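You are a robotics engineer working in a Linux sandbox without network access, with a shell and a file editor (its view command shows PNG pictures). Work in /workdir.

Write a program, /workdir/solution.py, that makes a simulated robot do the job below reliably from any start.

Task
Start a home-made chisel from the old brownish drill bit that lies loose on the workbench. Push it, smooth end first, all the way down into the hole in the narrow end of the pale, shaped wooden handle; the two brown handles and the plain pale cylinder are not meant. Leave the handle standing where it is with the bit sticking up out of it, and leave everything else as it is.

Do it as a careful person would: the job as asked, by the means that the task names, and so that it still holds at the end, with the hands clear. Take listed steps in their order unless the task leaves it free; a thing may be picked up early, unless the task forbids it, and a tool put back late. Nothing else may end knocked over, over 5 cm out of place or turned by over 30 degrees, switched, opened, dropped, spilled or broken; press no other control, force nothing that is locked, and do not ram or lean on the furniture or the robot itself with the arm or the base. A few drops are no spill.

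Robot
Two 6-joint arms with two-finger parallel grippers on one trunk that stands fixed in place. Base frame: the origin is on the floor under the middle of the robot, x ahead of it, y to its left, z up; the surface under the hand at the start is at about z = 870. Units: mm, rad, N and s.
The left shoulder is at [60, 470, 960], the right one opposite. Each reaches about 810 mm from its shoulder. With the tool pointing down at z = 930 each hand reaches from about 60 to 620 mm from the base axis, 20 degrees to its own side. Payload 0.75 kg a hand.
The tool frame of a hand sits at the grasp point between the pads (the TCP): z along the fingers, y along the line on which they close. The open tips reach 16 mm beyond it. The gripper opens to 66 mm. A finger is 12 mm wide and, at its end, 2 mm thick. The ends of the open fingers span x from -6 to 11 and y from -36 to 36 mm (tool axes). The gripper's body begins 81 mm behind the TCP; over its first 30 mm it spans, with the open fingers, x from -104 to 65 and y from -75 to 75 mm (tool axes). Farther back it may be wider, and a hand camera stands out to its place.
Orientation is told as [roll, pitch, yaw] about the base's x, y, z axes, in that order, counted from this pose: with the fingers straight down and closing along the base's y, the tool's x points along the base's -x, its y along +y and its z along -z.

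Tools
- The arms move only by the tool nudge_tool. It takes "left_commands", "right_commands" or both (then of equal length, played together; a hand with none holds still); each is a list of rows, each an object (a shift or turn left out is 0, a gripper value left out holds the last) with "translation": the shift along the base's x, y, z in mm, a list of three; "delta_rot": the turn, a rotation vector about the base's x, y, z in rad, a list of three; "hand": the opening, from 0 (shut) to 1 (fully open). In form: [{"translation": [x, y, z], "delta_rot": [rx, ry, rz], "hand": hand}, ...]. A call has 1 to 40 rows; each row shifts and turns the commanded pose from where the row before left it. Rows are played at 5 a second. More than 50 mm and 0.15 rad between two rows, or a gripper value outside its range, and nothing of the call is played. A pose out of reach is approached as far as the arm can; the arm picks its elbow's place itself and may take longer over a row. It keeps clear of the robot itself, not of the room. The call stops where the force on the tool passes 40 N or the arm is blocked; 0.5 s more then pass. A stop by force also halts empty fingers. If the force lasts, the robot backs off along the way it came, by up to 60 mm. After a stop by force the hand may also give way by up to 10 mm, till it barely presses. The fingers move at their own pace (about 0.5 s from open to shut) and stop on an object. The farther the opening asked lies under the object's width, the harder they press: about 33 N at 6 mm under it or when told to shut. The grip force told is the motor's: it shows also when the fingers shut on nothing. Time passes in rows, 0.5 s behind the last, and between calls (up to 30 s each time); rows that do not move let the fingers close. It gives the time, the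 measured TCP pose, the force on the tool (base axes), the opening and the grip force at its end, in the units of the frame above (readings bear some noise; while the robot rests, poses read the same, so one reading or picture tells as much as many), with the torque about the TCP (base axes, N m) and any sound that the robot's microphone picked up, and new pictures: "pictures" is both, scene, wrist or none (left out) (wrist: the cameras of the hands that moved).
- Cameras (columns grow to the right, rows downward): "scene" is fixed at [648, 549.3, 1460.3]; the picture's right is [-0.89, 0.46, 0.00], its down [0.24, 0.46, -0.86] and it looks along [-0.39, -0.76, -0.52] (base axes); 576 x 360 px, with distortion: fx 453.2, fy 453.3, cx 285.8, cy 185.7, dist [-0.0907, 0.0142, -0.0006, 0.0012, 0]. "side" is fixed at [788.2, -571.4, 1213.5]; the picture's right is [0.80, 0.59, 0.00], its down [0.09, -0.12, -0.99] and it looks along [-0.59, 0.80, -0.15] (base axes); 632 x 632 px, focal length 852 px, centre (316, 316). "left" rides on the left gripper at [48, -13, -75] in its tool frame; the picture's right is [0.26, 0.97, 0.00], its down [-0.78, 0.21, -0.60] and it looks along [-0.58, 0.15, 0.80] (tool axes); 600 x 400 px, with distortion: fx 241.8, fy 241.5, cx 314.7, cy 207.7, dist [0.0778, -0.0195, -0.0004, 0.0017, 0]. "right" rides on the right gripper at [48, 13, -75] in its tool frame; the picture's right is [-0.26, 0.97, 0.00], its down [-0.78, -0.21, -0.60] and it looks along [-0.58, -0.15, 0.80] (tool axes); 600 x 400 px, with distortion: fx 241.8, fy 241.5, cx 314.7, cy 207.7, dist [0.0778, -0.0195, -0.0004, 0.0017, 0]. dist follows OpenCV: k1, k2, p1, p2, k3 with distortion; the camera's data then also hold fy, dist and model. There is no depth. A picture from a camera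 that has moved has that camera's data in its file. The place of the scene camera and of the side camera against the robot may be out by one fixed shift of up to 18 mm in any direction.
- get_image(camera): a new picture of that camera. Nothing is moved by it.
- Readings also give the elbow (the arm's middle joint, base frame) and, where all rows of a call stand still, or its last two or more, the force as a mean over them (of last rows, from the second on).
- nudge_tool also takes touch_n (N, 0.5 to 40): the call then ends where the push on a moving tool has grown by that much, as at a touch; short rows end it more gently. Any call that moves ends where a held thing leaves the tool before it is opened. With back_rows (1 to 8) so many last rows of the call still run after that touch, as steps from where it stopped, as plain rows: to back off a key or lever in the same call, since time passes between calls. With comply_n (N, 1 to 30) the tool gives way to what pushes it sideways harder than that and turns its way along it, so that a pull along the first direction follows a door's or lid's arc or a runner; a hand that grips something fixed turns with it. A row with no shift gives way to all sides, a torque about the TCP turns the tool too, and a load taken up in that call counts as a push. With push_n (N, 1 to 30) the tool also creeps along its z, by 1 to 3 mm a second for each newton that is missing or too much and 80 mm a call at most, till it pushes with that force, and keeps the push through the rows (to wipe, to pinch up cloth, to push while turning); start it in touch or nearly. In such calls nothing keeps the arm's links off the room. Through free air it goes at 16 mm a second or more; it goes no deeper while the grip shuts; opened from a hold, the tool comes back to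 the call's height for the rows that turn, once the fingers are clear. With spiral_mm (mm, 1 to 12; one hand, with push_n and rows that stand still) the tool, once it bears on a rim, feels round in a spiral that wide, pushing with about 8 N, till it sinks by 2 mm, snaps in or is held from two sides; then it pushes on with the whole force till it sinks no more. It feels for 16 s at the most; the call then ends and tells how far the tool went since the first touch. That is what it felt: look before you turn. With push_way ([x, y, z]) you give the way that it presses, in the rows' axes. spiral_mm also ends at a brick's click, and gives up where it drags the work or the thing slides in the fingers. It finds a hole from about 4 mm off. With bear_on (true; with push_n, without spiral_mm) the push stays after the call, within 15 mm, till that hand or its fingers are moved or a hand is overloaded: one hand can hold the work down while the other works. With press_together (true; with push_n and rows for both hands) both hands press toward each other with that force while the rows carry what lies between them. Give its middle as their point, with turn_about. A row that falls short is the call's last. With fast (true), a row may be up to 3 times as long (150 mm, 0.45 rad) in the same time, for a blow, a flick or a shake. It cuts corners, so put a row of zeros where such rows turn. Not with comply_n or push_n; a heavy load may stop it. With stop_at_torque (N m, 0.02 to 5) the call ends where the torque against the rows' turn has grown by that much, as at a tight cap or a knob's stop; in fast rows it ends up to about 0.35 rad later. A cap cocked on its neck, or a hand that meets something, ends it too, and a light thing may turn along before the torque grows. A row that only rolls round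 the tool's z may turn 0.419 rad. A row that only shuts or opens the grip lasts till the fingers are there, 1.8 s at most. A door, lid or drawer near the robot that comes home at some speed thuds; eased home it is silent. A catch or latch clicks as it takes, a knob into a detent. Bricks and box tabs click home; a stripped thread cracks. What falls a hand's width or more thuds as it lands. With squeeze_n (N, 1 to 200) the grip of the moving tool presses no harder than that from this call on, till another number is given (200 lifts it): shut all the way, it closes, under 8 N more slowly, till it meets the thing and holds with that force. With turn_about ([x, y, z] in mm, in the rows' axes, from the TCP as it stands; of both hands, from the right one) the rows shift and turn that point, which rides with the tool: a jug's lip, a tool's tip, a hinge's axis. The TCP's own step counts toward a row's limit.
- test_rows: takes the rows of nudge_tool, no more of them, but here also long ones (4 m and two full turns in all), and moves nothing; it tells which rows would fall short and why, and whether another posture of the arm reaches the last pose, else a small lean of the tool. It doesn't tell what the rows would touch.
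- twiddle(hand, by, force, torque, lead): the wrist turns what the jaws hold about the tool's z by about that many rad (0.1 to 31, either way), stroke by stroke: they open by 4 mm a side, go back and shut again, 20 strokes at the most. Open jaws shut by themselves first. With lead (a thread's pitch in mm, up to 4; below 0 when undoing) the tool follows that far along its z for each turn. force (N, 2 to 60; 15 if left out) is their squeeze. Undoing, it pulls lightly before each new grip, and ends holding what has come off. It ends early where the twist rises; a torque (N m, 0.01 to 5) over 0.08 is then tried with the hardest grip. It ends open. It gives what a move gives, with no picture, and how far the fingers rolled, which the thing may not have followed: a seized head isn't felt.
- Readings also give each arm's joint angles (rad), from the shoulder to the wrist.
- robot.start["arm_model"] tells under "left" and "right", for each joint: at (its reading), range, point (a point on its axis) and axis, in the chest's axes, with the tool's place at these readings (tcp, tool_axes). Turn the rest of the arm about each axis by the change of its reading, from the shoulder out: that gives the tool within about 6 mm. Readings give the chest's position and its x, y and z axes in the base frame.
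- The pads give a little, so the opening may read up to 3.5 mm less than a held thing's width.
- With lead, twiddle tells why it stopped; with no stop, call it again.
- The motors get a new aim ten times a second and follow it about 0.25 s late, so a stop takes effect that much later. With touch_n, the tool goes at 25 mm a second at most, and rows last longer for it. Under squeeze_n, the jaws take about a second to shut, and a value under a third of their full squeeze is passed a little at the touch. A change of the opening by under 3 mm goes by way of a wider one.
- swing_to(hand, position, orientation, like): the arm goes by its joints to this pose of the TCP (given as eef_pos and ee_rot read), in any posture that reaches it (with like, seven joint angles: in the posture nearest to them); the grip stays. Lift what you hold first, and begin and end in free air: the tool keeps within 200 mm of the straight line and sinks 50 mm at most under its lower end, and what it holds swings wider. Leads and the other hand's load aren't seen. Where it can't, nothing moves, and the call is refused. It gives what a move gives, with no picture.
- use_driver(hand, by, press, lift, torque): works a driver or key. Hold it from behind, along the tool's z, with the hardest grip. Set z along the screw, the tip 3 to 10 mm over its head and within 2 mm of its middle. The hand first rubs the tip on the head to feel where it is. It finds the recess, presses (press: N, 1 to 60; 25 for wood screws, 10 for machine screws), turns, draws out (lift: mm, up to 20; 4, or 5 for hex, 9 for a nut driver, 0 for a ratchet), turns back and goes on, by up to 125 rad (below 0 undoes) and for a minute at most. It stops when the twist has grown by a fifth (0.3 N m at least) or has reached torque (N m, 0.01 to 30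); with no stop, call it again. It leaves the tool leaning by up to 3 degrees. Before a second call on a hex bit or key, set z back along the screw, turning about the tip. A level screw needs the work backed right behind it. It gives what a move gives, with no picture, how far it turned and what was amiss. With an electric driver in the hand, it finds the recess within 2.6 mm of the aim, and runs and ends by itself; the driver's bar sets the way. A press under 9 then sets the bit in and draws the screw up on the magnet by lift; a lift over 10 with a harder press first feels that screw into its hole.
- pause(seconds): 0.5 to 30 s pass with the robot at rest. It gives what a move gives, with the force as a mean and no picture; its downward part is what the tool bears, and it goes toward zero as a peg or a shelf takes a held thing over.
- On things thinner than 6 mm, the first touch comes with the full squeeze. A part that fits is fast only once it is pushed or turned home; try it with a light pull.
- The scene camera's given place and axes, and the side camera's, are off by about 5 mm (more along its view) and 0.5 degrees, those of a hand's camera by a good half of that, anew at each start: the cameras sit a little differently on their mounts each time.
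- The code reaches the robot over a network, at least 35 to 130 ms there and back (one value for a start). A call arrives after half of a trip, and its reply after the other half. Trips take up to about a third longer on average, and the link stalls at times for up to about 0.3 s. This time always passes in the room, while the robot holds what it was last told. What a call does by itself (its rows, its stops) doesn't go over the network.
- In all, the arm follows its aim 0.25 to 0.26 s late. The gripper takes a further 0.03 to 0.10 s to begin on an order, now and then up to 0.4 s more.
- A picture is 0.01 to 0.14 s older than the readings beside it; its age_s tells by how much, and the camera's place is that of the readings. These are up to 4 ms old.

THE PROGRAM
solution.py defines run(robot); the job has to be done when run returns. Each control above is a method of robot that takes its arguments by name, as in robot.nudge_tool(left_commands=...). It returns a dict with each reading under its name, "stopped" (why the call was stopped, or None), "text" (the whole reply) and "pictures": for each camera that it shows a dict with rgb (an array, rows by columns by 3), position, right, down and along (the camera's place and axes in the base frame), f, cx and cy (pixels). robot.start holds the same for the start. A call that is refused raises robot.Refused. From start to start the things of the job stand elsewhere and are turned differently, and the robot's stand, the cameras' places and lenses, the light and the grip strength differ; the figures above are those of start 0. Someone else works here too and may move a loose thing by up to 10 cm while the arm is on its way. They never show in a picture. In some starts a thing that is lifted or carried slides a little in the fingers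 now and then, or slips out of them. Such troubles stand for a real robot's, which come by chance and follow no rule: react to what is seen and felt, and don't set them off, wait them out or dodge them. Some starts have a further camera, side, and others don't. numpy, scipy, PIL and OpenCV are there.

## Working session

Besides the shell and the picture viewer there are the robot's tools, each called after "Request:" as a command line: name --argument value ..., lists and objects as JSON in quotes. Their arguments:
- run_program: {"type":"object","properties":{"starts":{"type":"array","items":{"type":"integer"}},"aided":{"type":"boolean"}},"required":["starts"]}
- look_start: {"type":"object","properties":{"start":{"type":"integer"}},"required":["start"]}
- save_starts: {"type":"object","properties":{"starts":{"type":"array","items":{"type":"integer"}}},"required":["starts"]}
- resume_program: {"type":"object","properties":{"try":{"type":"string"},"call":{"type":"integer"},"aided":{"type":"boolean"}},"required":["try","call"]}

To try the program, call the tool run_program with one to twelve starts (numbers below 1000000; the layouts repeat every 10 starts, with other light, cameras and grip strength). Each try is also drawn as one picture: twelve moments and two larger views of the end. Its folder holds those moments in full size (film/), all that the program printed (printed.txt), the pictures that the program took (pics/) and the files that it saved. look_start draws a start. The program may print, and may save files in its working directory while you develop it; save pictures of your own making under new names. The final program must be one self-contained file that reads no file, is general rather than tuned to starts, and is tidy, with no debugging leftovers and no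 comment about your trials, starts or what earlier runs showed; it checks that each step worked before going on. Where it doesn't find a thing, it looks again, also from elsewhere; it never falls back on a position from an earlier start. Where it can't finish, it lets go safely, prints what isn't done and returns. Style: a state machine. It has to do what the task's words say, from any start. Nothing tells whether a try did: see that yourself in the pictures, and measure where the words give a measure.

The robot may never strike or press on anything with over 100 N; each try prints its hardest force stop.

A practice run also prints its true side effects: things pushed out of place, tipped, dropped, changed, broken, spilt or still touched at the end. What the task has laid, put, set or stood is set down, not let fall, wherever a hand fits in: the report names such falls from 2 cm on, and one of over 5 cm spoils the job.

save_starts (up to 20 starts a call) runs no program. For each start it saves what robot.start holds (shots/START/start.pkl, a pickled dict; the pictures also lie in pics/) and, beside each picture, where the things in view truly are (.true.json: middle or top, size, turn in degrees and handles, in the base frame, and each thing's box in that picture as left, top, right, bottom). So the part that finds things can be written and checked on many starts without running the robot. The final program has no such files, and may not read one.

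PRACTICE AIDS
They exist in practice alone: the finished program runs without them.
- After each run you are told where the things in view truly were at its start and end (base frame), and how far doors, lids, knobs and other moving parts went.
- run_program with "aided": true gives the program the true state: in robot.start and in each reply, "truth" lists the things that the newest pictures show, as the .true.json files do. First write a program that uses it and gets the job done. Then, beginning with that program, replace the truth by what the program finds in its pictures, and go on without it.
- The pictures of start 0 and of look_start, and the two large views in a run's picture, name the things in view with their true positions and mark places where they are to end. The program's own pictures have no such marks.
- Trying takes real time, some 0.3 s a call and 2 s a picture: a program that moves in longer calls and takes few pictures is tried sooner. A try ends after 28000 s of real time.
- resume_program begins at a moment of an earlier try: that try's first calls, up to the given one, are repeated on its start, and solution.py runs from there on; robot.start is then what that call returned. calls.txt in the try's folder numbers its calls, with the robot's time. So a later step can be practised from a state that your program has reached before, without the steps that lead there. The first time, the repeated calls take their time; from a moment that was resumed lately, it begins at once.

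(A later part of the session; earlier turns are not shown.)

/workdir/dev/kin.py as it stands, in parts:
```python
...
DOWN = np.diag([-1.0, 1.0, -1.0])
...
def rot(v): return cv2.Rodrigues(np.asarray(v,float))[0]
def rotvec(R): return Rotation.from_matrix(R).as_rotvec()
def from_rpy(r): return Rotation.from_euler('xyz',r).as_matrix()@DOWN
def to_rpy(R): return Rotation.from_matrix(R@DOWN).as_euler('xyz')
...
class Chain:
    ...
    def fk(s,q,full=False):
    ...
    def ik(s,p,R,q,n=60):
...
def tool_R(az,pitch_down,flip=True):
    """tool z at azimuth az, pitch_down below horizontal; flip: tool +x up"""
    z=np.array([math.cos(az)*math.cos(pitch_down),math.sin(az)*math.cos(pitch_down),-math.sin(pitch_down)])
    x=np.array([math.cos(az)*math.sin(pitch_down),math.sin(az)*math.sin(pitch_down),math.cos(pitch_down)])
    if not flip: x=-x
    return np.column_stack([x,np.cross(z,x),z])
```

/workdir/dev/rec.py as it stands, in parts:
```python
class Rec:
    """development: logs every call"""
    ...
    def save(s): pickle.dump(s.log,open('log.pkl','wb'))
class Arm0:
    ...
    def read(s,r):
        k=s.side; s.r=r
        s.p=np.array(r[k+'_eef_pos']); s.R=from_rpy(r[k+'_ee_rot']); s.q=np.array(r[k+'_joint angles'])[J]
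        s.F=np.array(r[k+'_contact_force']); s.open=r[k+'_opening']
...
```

View /workdir/view/a.png

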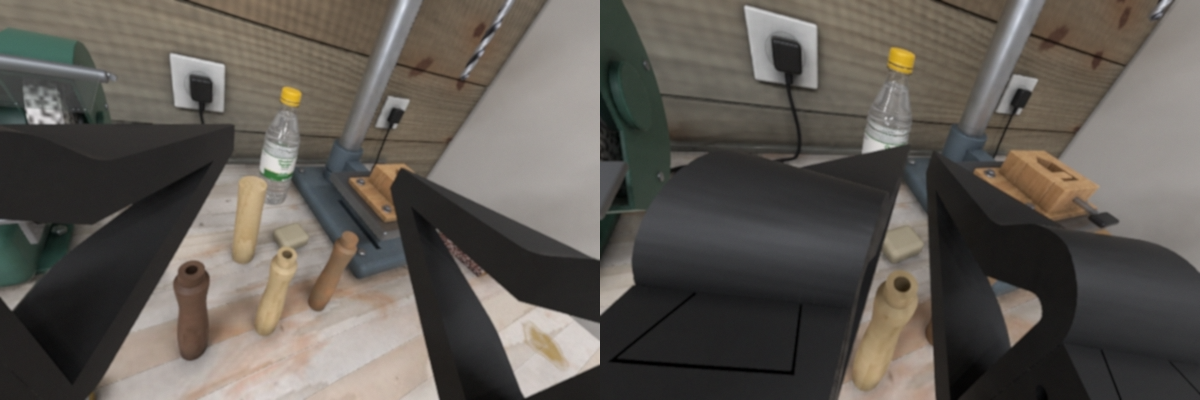

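```bash
cd /workdir; cat >> dev/kin.py <<'E'
class Cam:
    def __init__(s,p):
        s.rgb=p.get('rgb'); s.c=np.array(p['position'],float)
        s.R=Rotation.from_matrix(np.column_stack([p['right'],p['down'],p['along']])).as_matrix()
        s.K=np.array([[p['f'],0,p['cx']],[0,p.get('fy',p['f']),p['cy']],[0,0,1.]]); s.D=np.array(p.get('dist',np.zeros(5)),float)
    def proj(s,P):
        X=(np.asarray(P,float).reshape(-1,3)-s.c)@s.R
        return cv2.projectPoints(X,np.zeros(3),np.zeros(3),s.K,s.D)[0].reshape(-1,2)
    def rays(s,uv):
        n=cv2.undistortPoints(np.asarray(uv,float).reshape(-1,1,2),s.K,s.D).reshape(-1,2)
        d=np.c_[n,np.ones(len(n))]@s.R.T
        return d/np.linalg.norm(d,axis=1)[:,None]
E
cat > dev/a3b.py <<'E'
from kin import *
L=pickle.load(open('../runs/004_start0/log.pkl','rb'))
P=[(r,t) for n,k,r,t in L[4:] if r['pictures']]
c0=Cam(P[0][0]['pictures']['left']); g0=cv2.cvtColor(c0.rgb,cv2.COLOR_RGB2GRAY)
pts=np.array([[301,62],[186,50],[301,284],[440,178],[420,95],[300,243]],np.float32)
dep=[None]*6
d=c0.rays(pts)
xs=[810,870,555,620,870,680]
X=np.array([c0.c+di*(x-c0.c[0])/di[0] for di,x in zip(d,xs)])
print(X)
q0=P[0][1][1]
for r,t in P:
    c=Cam(r['pictures']['left']); g=cv2.cvtColor(c.rgb,cv2.COLOR_RGB2GRAY)
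    pr=c.proj(X).astype(np.float32)
    m,st,_=cv2.calcOpticalFlowPyrLK(g0,g,pts,pr.copy(),winSize=(21,21),maxLevel=1,flags=cv2.OPTFLOW_USE_INITIAL_FLOW)
    print((1000*(t[1]-q0)).round().astype(int),'shift',(pr-pts)[0].round(1),'res',(m-pr)[:3].round(2).tolist().__repr__()[:0],(m-pr)[:4].ravel().round(2))
E
cd dev; python3 a3b.py
```

```text
[[ 810.   -162.19 1087.15]
 [ 870.    -38.08 1063.27]
 [ 555.    -62.82 1005.76]
 [ 620.   -266.81 1030.18]
 [ 870.   -481.99 1061.41]
 [ 680.   -147.65  887.52]]
[0 0 0 0 0 0] shift [0. 0.] res  [0. 0. 0. 0. 0. 0. 0. 0.]
[12  0  0  0  0  0] shift [-7.9 -2.2] res  [-0.03 -0.3   0.71 -0.11  0.06 -0.17  0.58 -0.16]
[24  0  0  0  0  0] shift [-14.8  -5.6] res  [ -0.62  -0.4    1.72   0.29 -10.36  -4.58   0.6    0.03]
[12  0  0  0  0  0] shift [-13.1  -3. ] res  [-1.02 -0.14  0.89  0.41 -2.12 -0.54  0.07  0.  ]
[0 0 0 0 0 0] shift [-2.4 -2.3] res  [-0.31 -0.26  0.91 -0.16 -0.22  0.16  0.41 -0.07]
[-12   0   0   0   0   0] shift [4.7 3.2] res  [-0.19  0.55 -1.05 -0.19  0.41  1.84 -1.61 -0.4 ]
[-24   0   0   0   0   0] shift [13.5  8.5] res  [ 0.13  0.71 -1.44 -0.22 37.81  4.48 -1.2   0.03]
[-12   0   0   0   0   0] shift [10.2  6.6] res  [ 0.13  0.47 -1.37 -0.28  1.44  1.87 -1.39 -0.59]
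[0 0 0 0 0 0] shift [0.3 1.5] res  [-0.34  0.27 -0.49 -0.1   0.16  1.14 -0.6  -0.18]
[ 0 16  0  0  0  0] shift [ 0.8 -7.7] res  [-0.54  0.39  0.43  0.83 -0.11  1.4  -0.5   0.75]
[ 0 32  0  0  0  0] shift [  3.  -24.8] res  [-0.47 -0.52  1.61  1.6   1.3   0.75  1.18  1.44]
[ 0 16  0  0  0  0] shift [  2.1 -23.8] res  [ 0.48 -0.08  0.    1.21  1.7   0.76 -1.15  0.04]
[0 0 0 0 0 0] shift [  2.3 -23.5] res  [-0.21 -0.41  1.17  1.36  1.24  0.68 -0.33  0.44]
[  0 -16   0   0   0   0] shift [  1.5 -21.4] res  [ 0.27 -0.85  1.8   0.98  1.55  0.01  0.66  0.35]
[  0 -32   0   0   0   0] shift [-0.3 -5.9] res  [-0.37 -0.46  0.21 -0.07  0.31  0.55 -0.04 -0.1 ]
[  0 -16   0   0   0   0] shift [-2.1 -4.2] res  [-0.16 -0.24  0.81  0.26  0.68  1.1   0.85  0.62]
[0 0 0 0 0 0] shift [-0.8 -6.3] res  [-0.15 -0.13  0.33  0.34  0.49  1.02  0.64  0.54]
[ 0  0 20  0  0  0] shift [ -0.  -12.8] res  [-0.02 -0.27  0.47  0.48  0.79  0.45  0.53  0.65]
[ 0  0 40  0  0  0] shift [  4.4 -28. ] res  [ 0.49 -0.27 -0.48  1.03  1.58 -0.35  0.    0.7 ]
[ 0  0 20  0  0  0] shift [  3.8 -26.5] res  [ 0.58 -0.71  0.35  0.83  1.84 -0.61  0.32  0.27]
[0 0 0 0 0 0] shift [  0.5 -11.7] res  [-0.03 -0.26  0.13  0.35  0.8   0.45  0.1   0.26]
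[  0   0 -20   0   0   0] shift [-2.4  2.1] res  [-0.54  0.17 -0.22 -0.16 -0.36  1.38 -0.33 -0.  ]
[  0   0 -40   0   0   0] shift [-5.1 12.4] res  [-0.89 -0.1   0.19 -0.76 -0.78  1.38 -0.05 -0.38]
[  0   0 -20   0   0   0] shift [-4.8 12.5] res  [ -0.6    0.46  -1.79  -0.74  -0.99   1.42 -11.14  -8.96]
[0 0 0 0 0 0] shift [-1.8 -1.9] res  [-0.3   0.2   1.32  0.62  0.12  1.51  0.59  0.39]
[ 0  0  0  0 30  0] shift [ -7.6 -13.1] res  [-0.33  0.28  0.79  0.58 -0.37  0.76 -0.98 -0.1 ]
[ 0  0  0  0 60  0] shift [-16.5 -23.2] res  [-0.67  0.65  1.67  0.96 -0.91  0.9  -0.89  0.3 ]
[ 0  0  0  0 30  0] shift [-13.1 -18. ] res  [-0.65  0.52  2.07  0.98 -0.64  1.   -1.28 -0.02]
[0 0 0 0 0 0] shift [-5.1 -7.4] res  [-0.47  0.14  0.68  0.56 -0.42  1.23 -0.49  0.34]
[  0   0   0   0 -30   0] shift [7.6 2.9] res  [-0.24  0.41 -0.76  0.57  0.45  1.66 -1.25  0.08]
[  0   0   0   0 -60   0] shift [15.4 11.6] res  [ 0.22 -0.71 -1.66 -0.72  1.73  1.    1.1   0.18]
[  0   0   0   0 -30   0] shift [8.7 3.5] res  [-0.01  0.26 -0.45  0.54  0.4   1.28 -1.09 -0.05]
[0 0 0 0 0 0] shift [ 0.8 -3.9] res  [-0.52 -0.08 -0.41  0.06 -0.13  0.98 -0.11  0.31]
```

```bash
cd /workdir; cat > dev/bitfind.py <<'E'
BENCH_Z=870.0; BIT_LENGTH=114.0; BIT_RADIUS=4.0
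from dataclasses import dataclass
from scipy import ndimage
def project(cam,P):
    """pixels of points; nan where behind or far outside"""
    X=(np.asarray(P,float)-cam.c)@cam.R
    z=np.where(X[...,2]>1,X[...,2],np.nan)
    x,y=X[...,0]/z,X[...,1]/z
    r2=x*x+y*y; r2=np.where(r2<3.0,r2,np.nan)
    k1,k2,p1,p2,k3=cam.D
    g=1+r2*(k1+r2*(k2+r2*k3))
    u=x*g+2*p1*x*y+p2*(r2+2*x*x); v=y*g+p1*(r2+2*y*y)+2*p2*x*y
    return np.stack([cam.K[0,0]*u+cam.K[0,2],cam.K[1,1]*v+cam.K[1,2]],-1)
def sample(img,uv):
    uv=np.nan_to_num(uv,nan=-10).astype(np.float32)
    return cv2.remap(img,uv[...,0],uv[...,1],cv2.INTER_LINEAR,borderMode=cv2.BORDER_CONSTANT,borderValue=0)
def logrgb(cam):
    return np.log(cam.rgb.astype(np.float32)+8)
def bench_strip(cam,img,mid,ang,along,across,z=BENCH_Z+BIT_RADIUS):
    d=np.array([math.cos(ang),math.sin(ang),0]); n=np.array([-d[1],d[0],0])
    P=np.array([mid[0],mid[1],z])+along[None,:,None]*d+across[:,None,None]*n
    return sample(img,project(cam,P))
def bar_candidates(cam,mid,half,count=6):
    grey=logrgb(cam).mean(2)
    step=2.0
    s=np.arange(-half,half+1,step)
    top=bench_strip(cam,cv2.GaussianBlur(grey,(0,0),0.6),mid,0,s,s)
    n=len(s); best=np.full((n,n),-1,np.float32); bang=np.zeros((n,n),np.float32)
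    pad=int(n*0.21); top=cv2.copyMakeBorder(top,pad,pad,pad,pad,cv2.BORDER_CONSTANT,value=0); m=n+2*pad
    for deg in range(0,180,4):
        M=cv2.getRotationMatrix2D(((m-1)/2,(m-1)/2),deg,1)
        im=cv2.warpAffine(top,M,(m,m))
        c=cv2.blur(im,(5,3))
        k=np.minimum(np.roll(c,5,0),np.roll(c,-5,0))-c
        k=np.clip(np.where(c>2.2,k,0),0,0.35)
        sc=cv2.blur(k,(49,1)); e=cv2.blur(k,(11,1))
        sc=sc-0.3*(np.roll(e,42,1)+np.roll(e,-42,1))
        sc=cv2.warpAffine(sc,M,(m,m),flags=cv2.INTER_LINEAR|cv2.WARP_INVERSE_MAP)[pad:-pad,pad:-pad]
        up=sc>best; best[up]=sc[up]; bang[up]=deg
    out=[]
    for _ in range(count):
        i,j=np.unravel_index(best.argmax(),best.shape)
        if best[i,j]<0.1: break
        out.append((np.array([mid[0]+s[j],mid[1]+s[i]]),math.radians(bang[i,j]),float(best[i,j])))
        cv2.circle(best,(int(j),int(i)),20,-1,-1)
    return out
def measure_bar(cam,mid,ang):
    L=logrgb(cam); grey=L.mean(2)
    al=np.arange(-100,100.1,0.5); ac=np.arange(-14,14.1,0.5)
    mid=np.array(mid,float)
    for it in range(3):
        S=bench_strip(cam,grey,mid,ang,al,ac)
        side=np.minimum(S[:8].mean(0),S[-8:].mean(0))
        dark=np.clip(side[None]-S,0,1.0)*(S>2.1)
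        prof=dark[np.abs(ac)<=4].mean(0)
        sm=ndimage.grey_closing(ndimage.uniform_filter1d(prof,5),size=21)
        level=np.median(sm[np.abs(al)<35])
        if level<0.12: return None
        lab,_=ndimage.label(sm>0.4*level)
        core=lab[np.abs(al)<35]; core=core[core>0]
        on=np.flatnonzero(lab==np.bincount(core).argmax())
        a,b=al[on[0]],al[on[-1]]
        if b-a<50: return None
        w=np.clip(dark[:,on]-0.3*level,0,0.5*level)
        ws=w.sum(0)+1e-6; cen=(w*ac[:,None]).sum(0)/ws
        k,o=np.polyfit(al[on],cen,1,w=np.sqrt(ws))
        d=np.array([math.cos(ang),math.sin(ang)]); n=np.array([-d[1],d[0]])
        t=(a+b)/2; mid=mid+t*d+(o+k*t)*n; ang+=math.atan(k)
    length=b-a
    C=bench_strip(cam,L,mid,ang,al,ac); S=C.mean(2)
    body=np.abs(al)<length/2-4; core=np.abs(ac)<=2.5; rim=np.abs(ac)>=10
    bench=np.median(C[rim][:,body].reshape(-1,3),0)
    own=np.median(C[core][:,body].reshape(-1,3),0)-bench
    cross=bench.mean()-np.median(S[:,body],1)
    width=0.5*np.count_nonzero(cross>0.5*cross[core].mean())
    caps=[(S[core][:,(sg*al>length/2+5)&(sg*al<length/2+11)]) for sg in (-1,1)]
    free=[c.size>0 and bench.mean()-c.mean()<0.4*level for c in caps]
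    B=S[np.abs(ac)<=3]
    rip=np.abs(ndimage.gaussian_filter1d(B,2,axis=1)-ndimage.gaussian_filter1d(B,12,axis=1)).mean(0)
    r=[rip[(sg*al>0.14*length)&(sg*al<0.40*length)].mean() for sg in (-1,1)]
    if r[1]>r[0]: ang+=math.pi
    around=np.percentile(np.abs(S[rim][:,body]-bench.mean()),80)
    return dict(mid=mid,ang=(ang+math.pi)%(2*math.pi)-math.pi,length=length,width=width,dark=-own.mean(),brown=own[0]-own[2],free=all(free),sure=max(r)/min(r),rip=max(r),bench=bench.mean()-np.percentile(grey,85),around=around,bcol=bench[0]-bench[2])
E
cat > dev/tb.py <<'E'
from kin import *
exec(open('bitfind.py').read())
import time,glob
for s in range(20):
    d=pickle.load(open(f'../shots/{s}/start.pkl','rb'))
    t=[t for f in glob.glob(f'../shots/{s}/pics/*.true.json') for t in json.load(open(f))['things'] if t['name']=='old drill bit'][0]
    for k,p in d['pictures'].items():
        cam=Cam(p); t0=time.time()
        for mid,ang,sc in bar_candidates(cam,(430,0),330):
            m=measure_bar(cam,mid,ang)
            if m is None or sc<0.15: continue
            err=m['mid']-t['centre'][:2]; ea=(np.degrees(m['ang'])-t['yaw']+180)%360-180
            good=np.linalg.norm(err)<60
            print(s,k[:5].ljust(5),'OK ' if good else 'bad',(err if good else m['mid']).round(),round(ea),f'sc {sc:.2f}',' '.join(f'{a} {m[a]:.2f}' for a in ('length','width','dark','brown','free','sure','rip','bench','around')))
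print(time.time()-t0)
E
cd dev; python3 tb.py > ../view/tb.txt; grep -c OK ../view/tb.txt; grep -c bad ../view/tb.txt;  grep OK ../view/tb.txt | head -40; grep bad ../view/tb.txt | head -30; tail -1 ../view/tb.txt
```

```text
127
323
0 scene OK  [-13. -10.] 2 sc 0.35 length 113.00 width 9.00 dark 0.80 brown 0.22 free 1.00 sure 10.27 rip 0.18 bench -0.02 around 0.12
0 right OK  [  2. -12.] 1 sc 0.33 length 88.00 width 10.00 dark 0.72 brown 0.20 free 0.00 sure 2.76 rip 0.22 bench -0.04 around 0.05
0 right OK  [  1. -12.] 1 sc 0.19 length 88.00 width 9.50 dark 0.72 brown 0.20 free 0.00 sure 2.74 rip 0.22 bench -0.04 around 0.05
0 left  OK  [10.  2.] 2 sc 0.35 length 117.00 width 8.50 dark 0.59 brown 0.17 free 1.00 sure 6.02 rip 0.12 bench -0.11 around 0.07
0 left  OK  [10.  2.] 2 sc 0.23 length 117.50 width 8.50 dark 0.58 brown 0.17 free 1.00 sure 5.95 rip 0.12 bench -0.11 around 0.07
0 side  OK  [-9.  8.] 0 sc 0.35 length 126.00 width 8.00 dark 0.91 brown 0.25 free 1.00 sure 7.48 rip 0.19 bench -0.07 around 0.09
1 scene OK  [-8. -1.] 0 sc 0.30 length 114.00 width 10.00 dark 0.43 brown 0.09 free 1.00 sure 7.55 rip 0.21 bench -0.06 around 0.09
1 left  OK  [22. 16.] 2 sc 0.28 length 112.00 width 10.50 dark 0.43 brown 0.12 free 0.00 sure 9.92 rip 0.23 bench -0.14 around 0.08
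1 left  OK  [22. 17.] 2 sc 0.21 length 112.00 width 10.50 dark 0.43 brown 0.12 free 0.00 sure 10.05 rip 0.23 bench -0.14 around 0.08
1 side  OK  [-2.  6.] 0 sc 0.35 length 122.50 width 14.00 dark 1.17 brown 0.21 free 1.00 sure 5.53 rip 0.17 bench -0.14 around 0.10
1 side  OK  [-2.  6.] 0 sc 0.27 length 123.00 width 14.00 dark 1.17 brown 0.21 free 1.00 sure 5.54 rip 0.17 bench -0.14 around 0.10
1 side  OK  [-2.  6.] 0 sc 0.24 length 122.50 width 14.00 dark 1.17 brown 0.21 free 1.00 sure 5.54 rip 0.17 bench -0.14 around 0.10
2 right OK  [  4. -21.] 4 sc 0.35 length 100.50 width 9.00 dark 0.63 brown 0.19 free 0.00 sure 14.35 rip 0.25 bench -0.01 around 0.05
2 right OK  [  4. -21.] 4 sc 0.20 length 100.00 width 9.00 dark 0.63 brown 0.20 free 0.00 sure 14.26 rip 0.25 bench -0.01 around 0.05
2 right OK  [  4. -21.] 4 sc 0.19 length 100.00 width 9.00 dark 0.63 brown 0.19 free 0.00 sure 14.26 rip 0.25 bench -0.01 around 0.05
2 left  OK  [0. 5.] -1 sc 0.35 length 113.00 width 9.50 dark 0.73 brown 0.22 free 1.00 sure 9.79 rip 0.19 bench -0.07 around 0.07
2 left  OK  [0. 5.] -1 sc 0.24 length 113.00 width 9.50 dark 0.73 brown 0.22 free 1.00 sure 9.79 rip 0.19 bench -0.07 around 0.07
2 left  OK  [0. 5.] -1 sc 0.22 length 113.00 width 9.50 dark 0.73 brown 0.22 free 1.00 sure 9.81 rip 0.19 bench -0.07 around 0.07
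2 side  OK  [15. 16.] 1 sc 0.35 length 120.00 width 18.00 dark 0.82 brown 0.25 free 1.00 sure 14.53 rip 0.24 bench -0.14 around 0.19
2 side  OK  [15. 16.] 1 sc 0.24 length 120.00 width 18.00 dark 0.82 brown 0.25 free 1.00 sure 14.50 rip 0.24 bench -0.14 around 0.19
2 side  OK  [15. 16.] 1 sc 0.22 length 120.00 width 18.00 dark 0.82 brown 0.25 free 1.00 sure 14.44 rip 0.24 bench -0.14 around 0.19
3 scene OK  [ 4. -6.] -1 sc 0.32 length 115.00 width 9.00 dark 0.54 brown 0.14 free 1.00 sure 5.48 rip 0.12 bench 0.06 around 0.04
3 right OK  [ 14. -42.] -4 sc 0.26 length 66.00 width 7.50 dark 0.84 brown 0.24 free 0.00 sure 1.30 rip 0.20 bench -0.04 around 0.05
3 left  OK  [ 8. -7.] -2 sc 0.31 length 115.50 width 9.50 dark 0.54 brown 0.20 free 1.00 sure 12.00 rip 0.23 bench -0.10 around 0.05
3 left  OK  [ 8. -6.] -2 sc 0.20 length 115.50 width 9.50 dark 0.55 brown 0.20 free 1.00 sure 12.12 rip 0.23 bench -0.10 around 0.05
3 side  OK  [-10. -31.] 1 sc 0.34 length 127.00 width 10.50 dark 0.53 brown 0.19 free 1.00 sure 6.24 rip 0.23 bench -0.07 around 0.07
4 scene OK  [ 0. -2.] -1 sc 0.35 length 117.00 width 9.50 dark 0.90 brown 0.18 free 1.00 sure 7.14 rip 0.13 bench 0.03 around 0.07
4 right OK  [  1. -24.] -2 sc 0.25 length 78.50 width 12.50 dark 0.43 brown 0.12 free 0.00 sure 7.32 rip 0.14 bench 0.01 around 0.04
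4 left  OK  [  9. -13.] 1 sc 0.35 length 108.00 width 10.00 dark 0.57 brown 0.17 free 0.00 sure 10.67 rip 0.20 bench -0.04 around 0.05
4 left  OK  [  9. -12.] 1 sc 0.22 length 107.50 width 10.00 dark 0.57 brown 0.17 free 0.00 sure 10.64 rip 0.20 bench -0.04 around 0.05
4 side  OK  [ 3. 15.] -1 sc 0.31 length 120.00 width 11.00 dark 0.54 brown 0.16 free 1.00 sure 7.01 rip 0.24 bench -0.07 around 0.05
5 scene OK  [5. 7.] 0 sc 0.31 length 113.50 width 9.50 dark 0.46 brown 0.10 free 1.00 sure 4.02 rip 0.11 bench 0.01 around 0.07
5 left  OK  [-13. -44.] 0 sc 0.29 length 92.50 width 9.00 dark 0.58 brown 0.18 free 0.00 sure 3.39 rip 0.22 bench -0.11 around 0.08
5 left  OK  [-13. -44.] 0 sc 0.21 length 92.50 width 9.50 dark 0.58 brown 0.18 free 0.00 sure 3.34 rip 0.22 bench -0.11 around 0.08
6 left  OK  [  4. -18.] -136 sc 0.23 length 62.00 width 13.00 dark 0.74 brown -0.10 free 0.00 sure 3.99 rip 0.06 bench -1.36 around 0.06
6 side  OK  [ 2. -2.] -1 sc 0.35 length 118.50 width 11.50 dark 0.92 brown 0.20 free 1.00 sure 9.01 rip 0.18 bench -0.21 around 0.05
7 scene OK  [-9. 25.] 1 sc 0.35 length 116.00 width 10.00 dark 1.08 brown 0.28 free 1.00 sure 7.46 rip 0.21 bench -0.05 around 0.13
7 scene OK  [-9. 25.] 1 sc 0.23 length 115.50 width 10.00 dark 1.08 brown 0.28 free 1.00 sure 7.50 rip 0.21 bench -0.05 around 0.13
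7 scene OK  [-9. 25.] 1 sc 0.22 length 115.50 width 10.00 dark 1.08 brown 0.28 free 1.00 sure 7.50 rip 0.21 bench -0.05 around 0.13
7 right OK  [-41. -17.] 2 sc 0.25 length 65.00 width 7.00 dark 0.81 brown 0.23 free 0.00 sure 1.22 rip 0.15 bench 0.04 around 0.03
0 scene bad [544. -56.] 107 sc 0.33 length 171.00 width 10.00 dark 0.45 brown 0.04 free 1.00 sure 2.01 rip 0.02 bench -0.89 around 0.35
0 scene bad [ 743. -162.] -63 sc 0.32 length 81.50 width 7.50 dark 1.06 brown 0.00 free 0.00 sure 1.27 rip 0.04 bench -0.58 around 0.23
0 scene bad [ 546. -225.] 109 sc 0.32 length 187.00 width 11.00 dark 0.48 brown 0.17 free 0.00 sure 1.16 rip 0.02 bench -0.62 around 0.32
0 scene bad [544. -56.] 106 sc 0.30 length 169.50 width 9.50 dark 0.45 brown 0.03 free 1.00 sure 2.00 rip 0.02 bench -0.89 around 0.35
0 scene bad [ 539. -276.] 109 sc 0.29 length 158.00 width 13.50 dark 0.65 brown 0.32 free 0.00 sure 2.14 rip 0.03 bench -0.43 around 0.28
0 right bad [ 693. -307.] 28 sc 0.23 length 58.00 width 12.50 dark 0.80 brown -0.09 free 1.00 sure 1.21 rip 0.05 bench -1.16 around 0.32
0 right bad [492.  15.] 56 sc 0.19 length 63.00 width 11.50 dark 0.47 brown -0.10 free 0.00 sure 7.86 rip 0.07 bench -1.46 around 0.05
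0 right bad [232. -95.] 111 sc 0.19 length 56.50 width 6.50 dark 0.47 brown 0.08 free 0.00 sure 1.23 rip 0.09 bench -1.40 around 0.08
0 right bad [ 693. -307.] 28 sc 0.18 length 58.00 width 12.50 dark 0.80 brown -0.09 free 1.00 sure 1.21 rip 0.05 bench -1.16 around 0.32
0 left  bad [186. 306.] 118 sc 0.34 length 185.00 width 6.00 dark 0.67 brown 0.28 free 0.00 sure 1.04 rip 0.01 bench -0.77 around 0.22
0 left  bad [496. -80.] -20 sc 0.26 length 167.00 width 20.50 dark 0.56 brown -0.08 free 0.00 sure 1.86 rip 0.02 bench -1.52 around 0.33
0 left  bad [186. 311.] 119 sc 0.25 length 200.00 width 6.00 dark 0.67 brown 0.28 free 0.00 sure 1.06 rip 0.01 bench -0.77 around 0.23
0 left  bad [186. 297.] -62 sc 0.23 length 166.00 width 6.00 dark 0.66 brown 0.28 free 0.00 sure 1.07 rip 0.01 bench -0.78 around 0.22
0 side  bad [230.  13.] -63 sc 0.33 length 200.00 width 9.50 dark 2.11 brown 0.23 free 0.00 sure 1.05 rip 0.02 bench -0.42 around 0.44
0 side  bad [230. 197.] -63 sc 0.33 length 200.00 width 9.50 dark 2.08 brown 0.31 free 0.00 sure 1.27 rip 0.03 bench -0.45 around 0.50
0 side  bad [ 230. -112.] -63 sc 0.33 length 180.50 width 9.50 dark 2.03 brown 0.20 free 0.00 sure 1.04 rip 0.02 bench -0.44 around 0.47
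0 side  bad [230. 280.] -63 sc 0.33 length 200.00 width 9.50 dark 2.06 brown 0.32 free 0.00 sure 1.45 rip 0.04 bench -0.46 around 0.55
0 side  bad [230. 121.] -63 sc 0.33 length 200.00 width 9.50 dark 2.12 brown 0.27 free 0.00 sure 1.08 rip 0.03 bench -0.44 around 0.47
1 scene bad [ 685. -319.] -64 sc 0.27 length 128.00 width 11.00 dark 0.50 brown -0.10 free 1.00 sure 2.75 rip 0.03 bench -1.19 around 0.17
1 scene bad [181.   3.] -155 sc 0.23 length 200.00 width 13.50 dark 0.36 brown 0.25 free 0.00 sure 1.27 rip 0.01 bench -1.11 around 0.36
1 scene bad [597. 226.] 59 sc 0.23 length 71.00 width 9.50 dark 0.42 brown -0.02 free 0.00 sure 1.05 rip 0.26 bench -0.08 around 0.09
1 scene bad [698. 229.] 51 sc 0.22 length 67.00 width 9.50 dark 0.57 brown 0.43 free 1.00 sure 2.83 rip 0.19 bench -0.76 around 0.16
1 scene bad [182.  82.] 25 sc 0.22 length 200.00 width 14.00 dark 0.40 brown 0.25 free 0.00 sure 1.04 rip 0.01 bench -1.11 around 0.10
1 right bad [ 705. -242.] 121 sc 0.22 length 56.00 width 13.00 dark 0.74 brown -0.12 free 1.00 sure 1.67 rip 0.07 bench -1.13 around 0.25
1 right bad [242. -70.] 24 sc 0.20 length 56.00 width 7.50 dark 0.60 brown 0.16 free 0.00 sure 1.73 rip 0.10 bench -1.21 around 0.56
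1 right bad [471.  16.] -35 sc 0.20 length 56.50 width 12.00 dark 0.57 brown -0.09 free 0.00 sure 9.06 rip 0.08 bench -1.39 around 0.05
1 right bad [ 216. -250.] -150 sc 0.18 length 164.50 width 6.50 dark 0.29 brown 0.26 free 0.00 sure 1.27 rip 0.01 bench -1.15 around 0.17
1 right bad [ 652. -104.] -68 sc 0.18 length 168.00 width 11.00 dark 0.23 brown 0.05 free 0.00 sure 1.04 rip 0.01 bench -0.58 around 0.23
1 right bad [471.  16.] -35 sc 0.17 length 57.00 width 12.00 dark 0.57 brown -0.09 free 0.00 sure 9.06 rip 0.08 bench -1.39 around 0.05
1 left  bad [531.  52.] -97 sc 0.24 length 62.00 width 13.00 dark 0.76 brown -0.12 free 0.00 sure 2.95 rip 0.04 bench -1.33 around 0.06
0.7045934200286865
```

```bash
cd /workdir; python3 - <<'E'
import re
rows=[]
for l in open('view/tb.txt'):
    if ' sc ' not in l: continue
    t=l[l.index(' sc ')+1:].split(); d={t[i]:float(t[i+1]) for i in range(0,len(t),2)}
    rows.append((l.strip(),d))
def ok(d): return d['bench']>-0.45 and d['around']<0.22 and d['brown']>0.04 and d['rip']>0.07 and 6<=d['width']<=18 and d['length']<150
for l,d in rows:
    if 'bad' in l and ok(d): print(l)
print('---')
seen=set()
for l,d in rows:
    k=l[:9]
    if 'OK' in l and k not in seen and (not ok(d) or (d['free'] and (d['sure']<3 or abs(int(l.split(']')[1].split()[0]))>6))): print(l); seen.add(k)
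import numpy as np
for cam in ('scene','left','right','side'):
    e=[[float(x) for x in l.split('[')[1].split(']')[0].split()]+[d['length']] for l,d in rows if 'OK' in l and cam in l and ok(d) and d['free']]
    print(cam,len(e),np.mean(e,0).round(1),np.std(e,0).round(1))
E
```

```text
9 scene bad [ 571. -100.] 132 sc 0.31 length 104.50 width 10.50 dark 0.49 brown 0.16 free 0.00 sure 2.17 rip 0.08 bench -0.34 around 0.13
19 scene bad [542. -45.] -76 sc 0.31 length 93.50 width 13.00 dark 0.57 brown 0.14 free 1.00 sure 3.71 rip 0.08 bench -0.29 around 0.19
---
6 left  OK  [  4. -18.] -136 sc 0.23 length 62.00 width 13.00 dark 0.74 brown -0.10 free 0.00 sure 3.99 rip 0.06 bench -1.36 around 0.06
11 left  OK  [  5. -16.] 3 sc 0.24 length 65.00 width 10.00 dark 0.59 brown 0.15 free 1.00 sure 1.01 rip 0.19 bench -0.17 around 0.09
12 scene OK  [-15.  15.] -179 sc 0.21 length 58.00 width 8.50 dark 0.78 brown 0.19 free 1.00 sure 1.15 rip 0.33 bench -0.04 around 0.05
16 right OK  [ 9. -4.] -70 sc 0.18 length 60.00 width 12.50 dark 0.47 brown -0.12 free 0.00 sure 5.54 rip 0.06 bench -1.45 around 0.05
16 left  OK  [-19.  22.] -138 sc 0.24 length 59.50 width 13.50 dark 0.77 brown -0.09 free 0.00 sure 4.07 rip 0.05 bench -1.37 around 0.04
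17 side  OK  [4. 2.] 0 sc 0.35 length 115.00 width 15.50 dark 1.02 brown 0.26 free 1.00 sure 12.42 rip 0.28 bench -0.18 around 0.27
scene 26 [ -2.5   5.2 112.8] [ 8.6 11.8 11.2]
left 32 [  3.3  -5.3 111.2] [10.3  9.3 12.1]
right 6 [ 10.2 -12.5 111.5] [0.4 3.5 1.5]
side 31 [  1.3   0.6 120. ] [ 8.1 15.9  4. ]
```

```bash
cd /workdir; cat > dev/arm.py <<'E'
def pose_gap(p0,R0,p1,R1):
    return np.linalg.norm(p1-p0),np.linalg.norm(rotvec(R1@R0.T))
class Arm:
    PLAY=np.array([4.,36,14,6,10,6])/1000
    def __init__(s,robot,side):
        s.robot=robot; s.side=side; s.c=Chain(robot.start,side); s.read(robot.start); s.adopt(s.q)
    def read(s,r):
        k=s.side; s.r=r
        s.p=np.array(r[k+'_eef_pos']); s.R=from_rpy(r[k+'_ee_rot'])
        s.q=s.c.ik(s.p,s.R,np.array(r[k+'_joint angles'])[J])[0]
        s.F=np.array(r[k+'_contact_force']); s.open=r[k+'_opening']
    def adopt(s,aim,before=None):
        s.aim=np.array(aim); lag=s.q-s.aim
        way=np.zeros(6) if before is None else np.sign(s.q-before)*(np.abs(s.q-before)>0.03)
        mid=lag+0.25*way*s.PLAY
        s.lo,s.hi=mid-s.PLAY/2,mid+s.PLAY/2
    def play(s,aims,hand=None,**k):
        rows=[]; p0,R0=s.c.fk(s.aim); a0=s.aim
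        for a in aims:
            n=1+int(max(np.array(pose_gap(p0,R0,*s.c.fk(a)))/[45,0.135]))
            for i in range(1,n+1):
                p,R=s.c.fk(a0+(a-a0)*i/n)
                row={'translation':(p-p0).tolist(),'delta_rot':rotvec(R@R0.T).tolist()}
                if hand is not None: row['hand']=hand
                rows.append(row); p0,R0=p,R
            a0=a
        for i in range(0,len(rows),40):
            r=s.robot.nudge_tool(**{s.side+'_commands':rows[i:i+40]},**k); s.read(r)
            if r['stopped'] or any('out of reach' in x for x in r):
                print('STOP',r['stopped'],[r[x] for x in r if 'reach' in x]); s.adopt(s.q); return False
        s.aim=np.array(a0); return True
    def swing(s,q):
        p,R=s.c.fk(q); before=s.q
        r=s.robot.swing_to(hand=s.side,position=p.tolist(),orientation=to_rpy(R).tolist(),like=np.insert(q,2,0).tolist())
        s.read(r); s.adopt(s.q if r['stopped'] else q,before)
        if r['stopped']: print('SWING STOP',r['stopped'])
    def move(s,p,R,step=15,hand=None,relax=True):
        """straight line, friction fed forward"""
        d,a=pose_gap(s.p,s.R,p,R); n=1+int(max(d/step,a/(step*0.006)))
        w=rotvec(R@s.R.T); path=[s.q]
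        for i in range(1,n+1):
            q,e=s.c.ik(s.p+(p-s.p)*i/n,rot(w*i/n)@s.R,path[-1])
            if e>1: print('IK short',e)
            path.append(q)
        mid=(s.lo+s.hi)/2; half=(s.hi-s.lo)/2
        aims=[]; way=np.zeros(6)
        for q0,q1 in zip(path,path[1:]):
            way=np.clip((q1-q0)*n/0.0015,-1,1)
            aims.append(q1-mid+way*half)
        first=path[0]-mid+0.8*half*np.clip((path[1]-path[0])*n/0.0015,-1,1)
        edge=aims[-1]; before=s.q
        aims=[first]+aims+[edge]*2+([path[-1]-mid] if relax else [])
        if not s.play(aims,hand): return False
        lag=s.q-edge; moved=s.q-before
        for j in range(6):
            if abs(way[j])<1: continue
            slipped=moved[j]*way[j]>0.002
            side,other=(s.lo,s.hi) if way[j]>0 else (s.hi,s.lo)
            change=lag[j]-side[j]
            if not slipped and change*way[j]>0: continue
            side[j]+=0.8*change
            if abs(moved[j])>0.08: other[j]+=0.8*change
            if s.hi[j]-s.lo[j]<0.3*s.PLAY[j]: other[j]=side[j]+way[j]*0.3*s.PLAY[j]
        s.err=s.p-p; s.aerr=rotvec(s.R@R.T)
        if VERBOSE: print(f'  {s.side} t={s.r["time"]} to',p.round(1),'err',s.err.round(1),(1000*s.aerr).round(0),'lo',(1000*s.lo).round(),'hi',(1000*s.hi).round(),'F',s.F)
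        return True
    def settle(s,p,R,tol=1.0,tries=4,**k):
        for _ in range(tries):
            if not s.move(p,R,**k): return False
            if np.linalg.norm(s.err)<tol and np.linalg.norm(s.aerr)<0.012*tol: break
        return True
    def grip(s,hand,rows=3,**k): return s.play([s.aim]*rows,hand,**k)
    def look(s):
        r=s.robot.get_image(camera=s.side); return Cam(r['pictures'][s.side])
VERBOSE=True
E
cat > dev/e4.py <<'E'
def run(robot):
    robot=Rec(robot)
    try: body(robot)
    finally: robot.save()
def truth(r,n): return [t for t in r['truth'] if t['name']==n][0]
def grasp_R(ang,theta=90):
    d=np.array([math.cos(ang),math.sin(ang),0]); t=math.radians(theta)
    z=d*math.cos(t)+np.array([0,0,-1])*math.sin(t); x=-d*math.sin(t)+np.array([0,0,-1])*math.cos(t)
    return np.column_stack([x,np.cross(z,x),z])
def body(robot):
    L=Arm(robot,'left'); Rr=Arm(robot,'right')
    Rr.swing(Rr.c.ik(np.array([330,-330,1150]),DOWN,Rr.q)[0])
    t=truth(robot.start,'old drill bit'); mid=np.array(t['centre'][:2]); ang=math.radians(t['yaw'])
    def gp(z): return np.r_[mid-20*np.array([math.cos(ang),math.sin(ang)]),z]
    L.swing(L.c.ik(gp(1030),grasp_R(ang),L.q)[0])
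    for z in (960,915,None):
        cam=L.look()
        m=measure_bar(cam,*bar_candidates(cam,mid,120)[0][:2]); print(m)
        mid,ang=m['mid'],m['ang']
        if z: L.settle(gp(z),grasp_R(ang),tol=1.5,hand=1 if z>920 else 0.6)
    L.settle(gp(900),grasp_R(ang),tol=1.5)
    L.move(gp(897),grasp_R(ang),relax=False)
    aim0=L.aim.copy(); q0=L.q.copy()
    for z in np.arange(894,870,-3):
        q=L.c.ik(gp(z),grasp_R(ang),q0)[0]
        L.play([aim0+q-q0]); print('down',z,L.p,L.F)
        if L.p[2]-z>5: break
    L.grip(0,rows=5); print('closed',L.open,L.p,L.r['left_finger_force']); L.look()
    L.move(L.p+[0,0,40],L.R); print('lifted',L.open); L.look()
    L.move(np.array([370,70,1080.]),L.R,step=30)
    R=tool_R(np.radians(-25),0)
    q=L.c.ik(np.array([440,-10,1130.]),R,np.radians([50,30,70,-110,25,-70]))[0]
    L.swing(q); print('swung',L.open); L.look()
    robot.get_image(camera='side')
    R2=tool_R(np.radians(55),0)
    q=Rr.c.ik(np.array([400,-200,1100.]),R2,np.radians([36,19,96,133,34,42]))[0]
    Rr.swing(q); Rr.look()
    L.settle(np.array([555,-50,1120.])-12*R[:,2],R,tol=0.5,tries=6); L.look()
    Rr.settle(np.array([555,-50,1060.])-75*R2[:,2],R2,tol=0.5,tries=6); Rr.look()
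    robot.get_image(camera='side')
E
cat dev/kin.py dev/rec.py dev/bitfind.py dev/arm.py dev/e4.py > solution.py
```

```text
(no output)
```

Request:
run_program --starts '[0]' --aided true

```text
start 0: the program crashed; ended at 32 s after 27 calls; force stops 1, the hardest at 40 N; side effects: bit held is still touched; picture: runs/005_start0/film.png
truly, at the start (base frame, mm): old drill bit middle [371.0, 70.0, 874.0], turned -27.0 degrees; ash chisel handle bore top [555.0, -50.0, 970.0], turned -90.0 degrees; cherry chisel handle middle [560.0, -130.0, 940.0], turned -90.0 degrees; walnut chisel handle middle [560.0, 30.0, 940.0], turned -90.0 degrees; ash chisel handle middle [555.0, -50.0, 940.0], turned -90.0 degrees; brass ferrule middle [545.0, 120.0, 877.0], turned -90.0 degrees; copper ferrule middle [540.0, 170.0, 877.0], turned -90.0 degrees; right eye shield middle [670.0, 115.0, 1099.0], turned to -0.0 degrees (shut 0.0, open 70.0); boring jig thumbscrew middle [581.0, -310.0, 1004.0], turned to 0.0 degrees (shut 0.0, open 900.0); thick drill bit middle [565.0, 288.0, 939.0], turned 124.0 degrees; medium drill bit middle [565.0, 330.0, 936.0], turned 93.0 degrees; boring jig shoe middle [637.0, -310.0, 1004.0], slid to 0.0 (shut 0.0, open 5.0)
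truly, at the end (base frame, mm): old drill bit middle [393.0, 63.0, 1070.0], turned -27.0 degrees; ash chisel handle bore top [555.0, -50.0, 970.0], turned -90.0 degrees; walnut chisel handle middle [560.0, 30.0, 940.0], turned -90.0 degrees; ash chisel handle middle [555.0, -50.0, 940.0], turned -90.0 degrees; brass ferrule middle [545.0, 120.0, 877.0], turned -90.0 degrees; copper ferrule middle [540.0, 170.0, 877.0], turned -90.0 degrees; boring jig thumbscrew middle [581.0, -310.0, 1004.0], turned to 0.0 degrees (shut 0.0, open 900.0); right eye shield middle [670.0, 115.0, 1099.0], turned to -0.0 degrees (shut 0.0, open 70.0); cherry chisel handle middle [560.0, -130.0, 940.0], turned -90.0 degrees; thick drill bit middle [565.0, 288.0, 939.0], turned 124.0 degrees; boring jig shoe middle [637.0, -310.0, 1004.0], slid to 0.0 (shut 0.0, open 5.0); spare handle blank middle [670.0, -50.0, 940.0], turned -90.0 degrees; drill press chuck middle [660.0, -310.0, 1293.0], turned to 0.0 degrees (shut 0.0, open 360.0); drill bit block middle [565.0, 330.0, 888.0], turned -90.0 degrees; sanding block middle [560.0, -510.0, 885.0], turned 0.0 degrees; drill press quill middle [660.0, -310.0, 1398.0], slid to -0.0 (shut 0.0, open 86.0)
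truly, parts that move: right eye shield turns from 0 (shut) to 70 (open) degrees: -0 at the start, -0 to -0 on the way, -0 at the end; boring jig thumbscrew turns from 0 (shut) to 900 (open) degrees: 0 at the start, 0 to 0 on the way, 0 at the end; boring jig shoe slides from 0 (shut) to 5 (open) mm: 0 at the start, 0 to 0 on the way, 0 at the end; drill press chuck turns from 0 (shut) to 360 (open) degrees: 0 at the start, 0 to 0 on the way, 0 at the end; drill press quill slides from 0 (shut) to 86 (open) mm: -0 at the start, -0 to -0 on the way, -0 at the end; grinder switch turns from -15 (shut) to 15 (open) degrees: -15 at the start, -15 to -15 on the way, -15 at the end
19.0), 'width': np.float64(9.5), 'dark': np.float32(0.69282675), 'brown': np.float32(0.2832508), 'free': True, 'sure': np.float32(11.792657), 'rip': np.float32(0.19868876), 'bench': np.float32(-0.27547026), 'around': np.float32(0.22782564), 'bcol': np.float32(0.06709671)}
  left t=19.6 to [354.1  77.3 900. ] err [-0.7  1.2  0.6] [3. 1. 2.] lo [-1.  3. -2. -5. -9. -5.] hi [ 5. 47. 20.  2.  1.  6.] F [ 0.4  0.  -0.8]
  left t=21.1 to [354.1  77.3 897. ] err [-0.9  1.2  0. ] [-3. -1.  0.] lo [-1. -2. -2. -5. -9. -5.] hi [ 5. 47. 20.  2. -5.  5.] F [ 1.9 -3.4  7.8]
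down 894 [352.8  79.4 890.9] [-10.2  12.9  -1.1]
down 891 [352.8  79.3 888.3] [-5.   6.9  3.1]
down 888 [353.7  77.9 886.7] [-2.4  4.1  3.3]
down 885 [353.9  77.8 885.9] [-3.8  5.8  6.8]
down 882 [354.   77.7 885.8] [-0.1 -0.4 13.9]
down 879 [354.1  77.5 885.8] [ 1.8 -2.6 16.7]
STOP stopped in row 1 (left hand): the force on the tool passed its limit at 40 N (the readings are from after the stop); the commanded pose is now the measured one []
closed 6.4 [359.3  83.2 885.5] 33.1
  left t=29.2 to [359.3  83.2 925.5] err [ 0.   1.4 -6.4] [17.  8.  6.] lo [ -2. -18.  -7.  -3.   1.  -3.] hi [ 2. 30.  5.  3. 11.  3.] F [  9.4 -11.2  -0.2]
lifted 6.4
  left t=32.0 to [ 370.   70. 1080.] err [ 3.4 -1.6  1.6] [-1. -9.  2.] lo [  -2.   33. -111.   -5.   48.   -3.] hi [  2.  81. -99.  -4.  58.   0.] F [-5.3  6.3 -4.4]
solution.py:306: UserWarning: Gimbal lock detected. Setting third angle to zero since it is not possible to uniquely determine all angles.
  L.swing(q); print('swung',L.open); L.look()
Traceback (most recent call last):
  File "solution.py", line 276, in run
    try: body(robot)
         ~~~~^^^^^^^
  File "solution.py", line 306, in body
    L.swing(q); print('swung',L.open); L.look()
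    ~~~~~~~^^^
  File "solution.py", line 232, in swing
    r=s.robot.swing_to(hand=s.side,position=p.tolist(),orientation=to_rpy(R).tolist(),like=np.insert(q,2,0).tolist())
  File "solution.py", line 69, in g
    r=f(**k); s.log.append((n,k,dict(r),s.tag)); return r
Refused: it found no way there; nothing moved
```

```bash
cd /workdir; grep -v "^{" runs/005_start0/printed.txt | cut -c1-200 | head -8; python3 -c "
import pickle,numpy as np,cv2,glob
L=pickle.load(open('runs/005_start0/log.pkl','rb'))
for n,k,r,t in L[-9:]:
    if n=='nudge_tool': print(r['time'],r['left_eef_pos'],r['left_ee_rot'],r['left_joint angles'],r['left_contact_force'],r['left_ft_torque'],r['left_opening'],[ (x['centre'],x['yaw'],x['tilt']) for x in r['truth'] if x['name']=='old drill bit'])
f=sorted(glob.glob('runs/005_start0/pics/*left.png'))
im=[cv2.imread(x) for x in f[2:6]]
cv2.imwrite('view/a.png',np.vstack([np.hstack(im[:2]),np.hstack(im[2:4])]))
"
```

```text
  left t=5.6 to [357.2  80.1 960. ] err [ 0.6  0.6 -6.2] [10.  9. -0.] lo [ 1.  5. -7. -4.  0. -2.] hi [ 4. 31.  7.  2. 10.  6.] F [ 2.6 -3.2  1. ]
  left t=7.2 to [357.2  80.1 960. ] err [ 1.4  0.4 -7.1] [10.  5. -2.] lo [-0.  5. -7. -4.  0. -5.] hi [ 4. 42.  7.  2. 10.  6.] F [ 13.  -14.8   4.3]
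  left t=8.8 to [357.2  80.1 960. ] err [ 0.4  0.6 -3.8] [4. 4. 2.] lo [-2.  5. -7. -4. -3. -5.] hi [ 4. 46.  7.  2. 10.  6.] F [  9.  -11.4   4.4]
  left t=10.5 to [357.2  80.1 960. ] err [ 0.3  0.4 -1. ] [1. 2. 2.] lo [-3.  5. -7. -4. -4. -5.] hi [ 4. 47.  8.  2. 10.  6.] F [ 6.8 -8.5  2.8]
  left t=12.7 to [355.2  78.5 915. ] err [-0.8 -0.7 -1.9] [ 0.  0. -3.] lo [-1.  6. -5. -4. -8. -5.] hi [ 4. 47. 10.  2.  6.  5.] F [ 3.9 -6.   0.8]
  left t=14.4 to [355.2  78.5 915. ] err [-1.1  1.1 -0.6] [7. 2. 1.] lo [-1.  6. -5. -4. -4. -5.] hi [ 5. 47. 12.  2.  6.  5.] F [ 3.8 -4.3  1.3]
  left t=16.1 to [355.2  78.5 915. ] err [ 1.  -0.5 -1.2] [-4. -4. -1.] lo [-1.  6. -5. -4. -4. -5.] hi [ 5. 47. 14.  2. -1.  4.] F [ 10.2 -13.2   2.3]
  left t=17.8 to [355.2  78.5 915. ] err [ 0.2  1.2 -1.7] [ 2. -1.  4.] lo [-1.  6. -5. -4. -9. -5.] hi [ 5. 47. 20.  2. -1.  4.] F [ 7.5 -8.9 -0.7]
23.6 [353.7, 77.9, 886.7] [0.003, 0.009, -0.47] [0.927, 0.552, 0.0, 1.351, 0.0, 1.25, 0.457] [-2.4, 4.1, 3.3] [0.33, 0.26, 0.03] 40.1 [([371.0, 70.0, 874.0], -27.0, 0)]
24.4 [353.9, 77.8, 885.9] [0.004, 0.007, -0.47] [0.927, 0.553, 0.0, 1.351, 0.0, 1.246, 0.457] [-3.8, 5.8, 6.8] [0.4, 0.28, 0.09] 40.3 [([371.0, 70.0, 874.0], -27.0, 0)]
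25.3 [354.0, 77.7, 885.8] [0.003, 0.007, -0.466] [0.927, 0.553, 0.0, 1.351, 0.0, 1.244, 0.461] [-0.1, -0.4, 13.9] [0.66, 0.33, 0.1] 40.0 [([371.0, 70.0, 874.0], -27.0, 0)]
26.1 [354.1, 77.5, 885.8] [0.002, 0.005, -0.462] [0.929, 0.553, 0.0, 1.351, 0.0, 1.243, 0.464] [1.8, -2.6, 16.7] [0.79, 0.34, 0.11] 40.5 [([371.0, 70.0, 874.0], -27.0, 0)]
27.1 [359.3, 83.2, 885.5] [0.009, 0.004, -0.457] [0.915, 0.55, 0.0, 1.36, -0.007, 1.239, 0.459] [-1.6, 2.1, -2.9] [-0.45, -0.28, -0.03] 6.4 [([378.0, 77.0, 874.0], -26.0, 18)]
29.2 [359.3, 84.6, 919.1] [0.021, 0.019, -0.451] [0.915, 0.525, 0.0, 1.285, -0.01, 1.36, 0.466] [9.4, -11.2, -0.2] [0.26, 0.18, 0.01] 6.4 [([377.0, 79.0, 907.0], -26.0, 19)]
32.0 [373.4, 68.4, 1081.6] [0.024, 0.01, -0.449] [0.915, 0.789, 0.0, 0.25, -0.019, 2.124, 0.456] [-5.3, 6.3, -4.4] [-0.28, -0.24, 0.08] 6.4 [([393.0, 62.0, 1070.0], -27.0, 19)]
```

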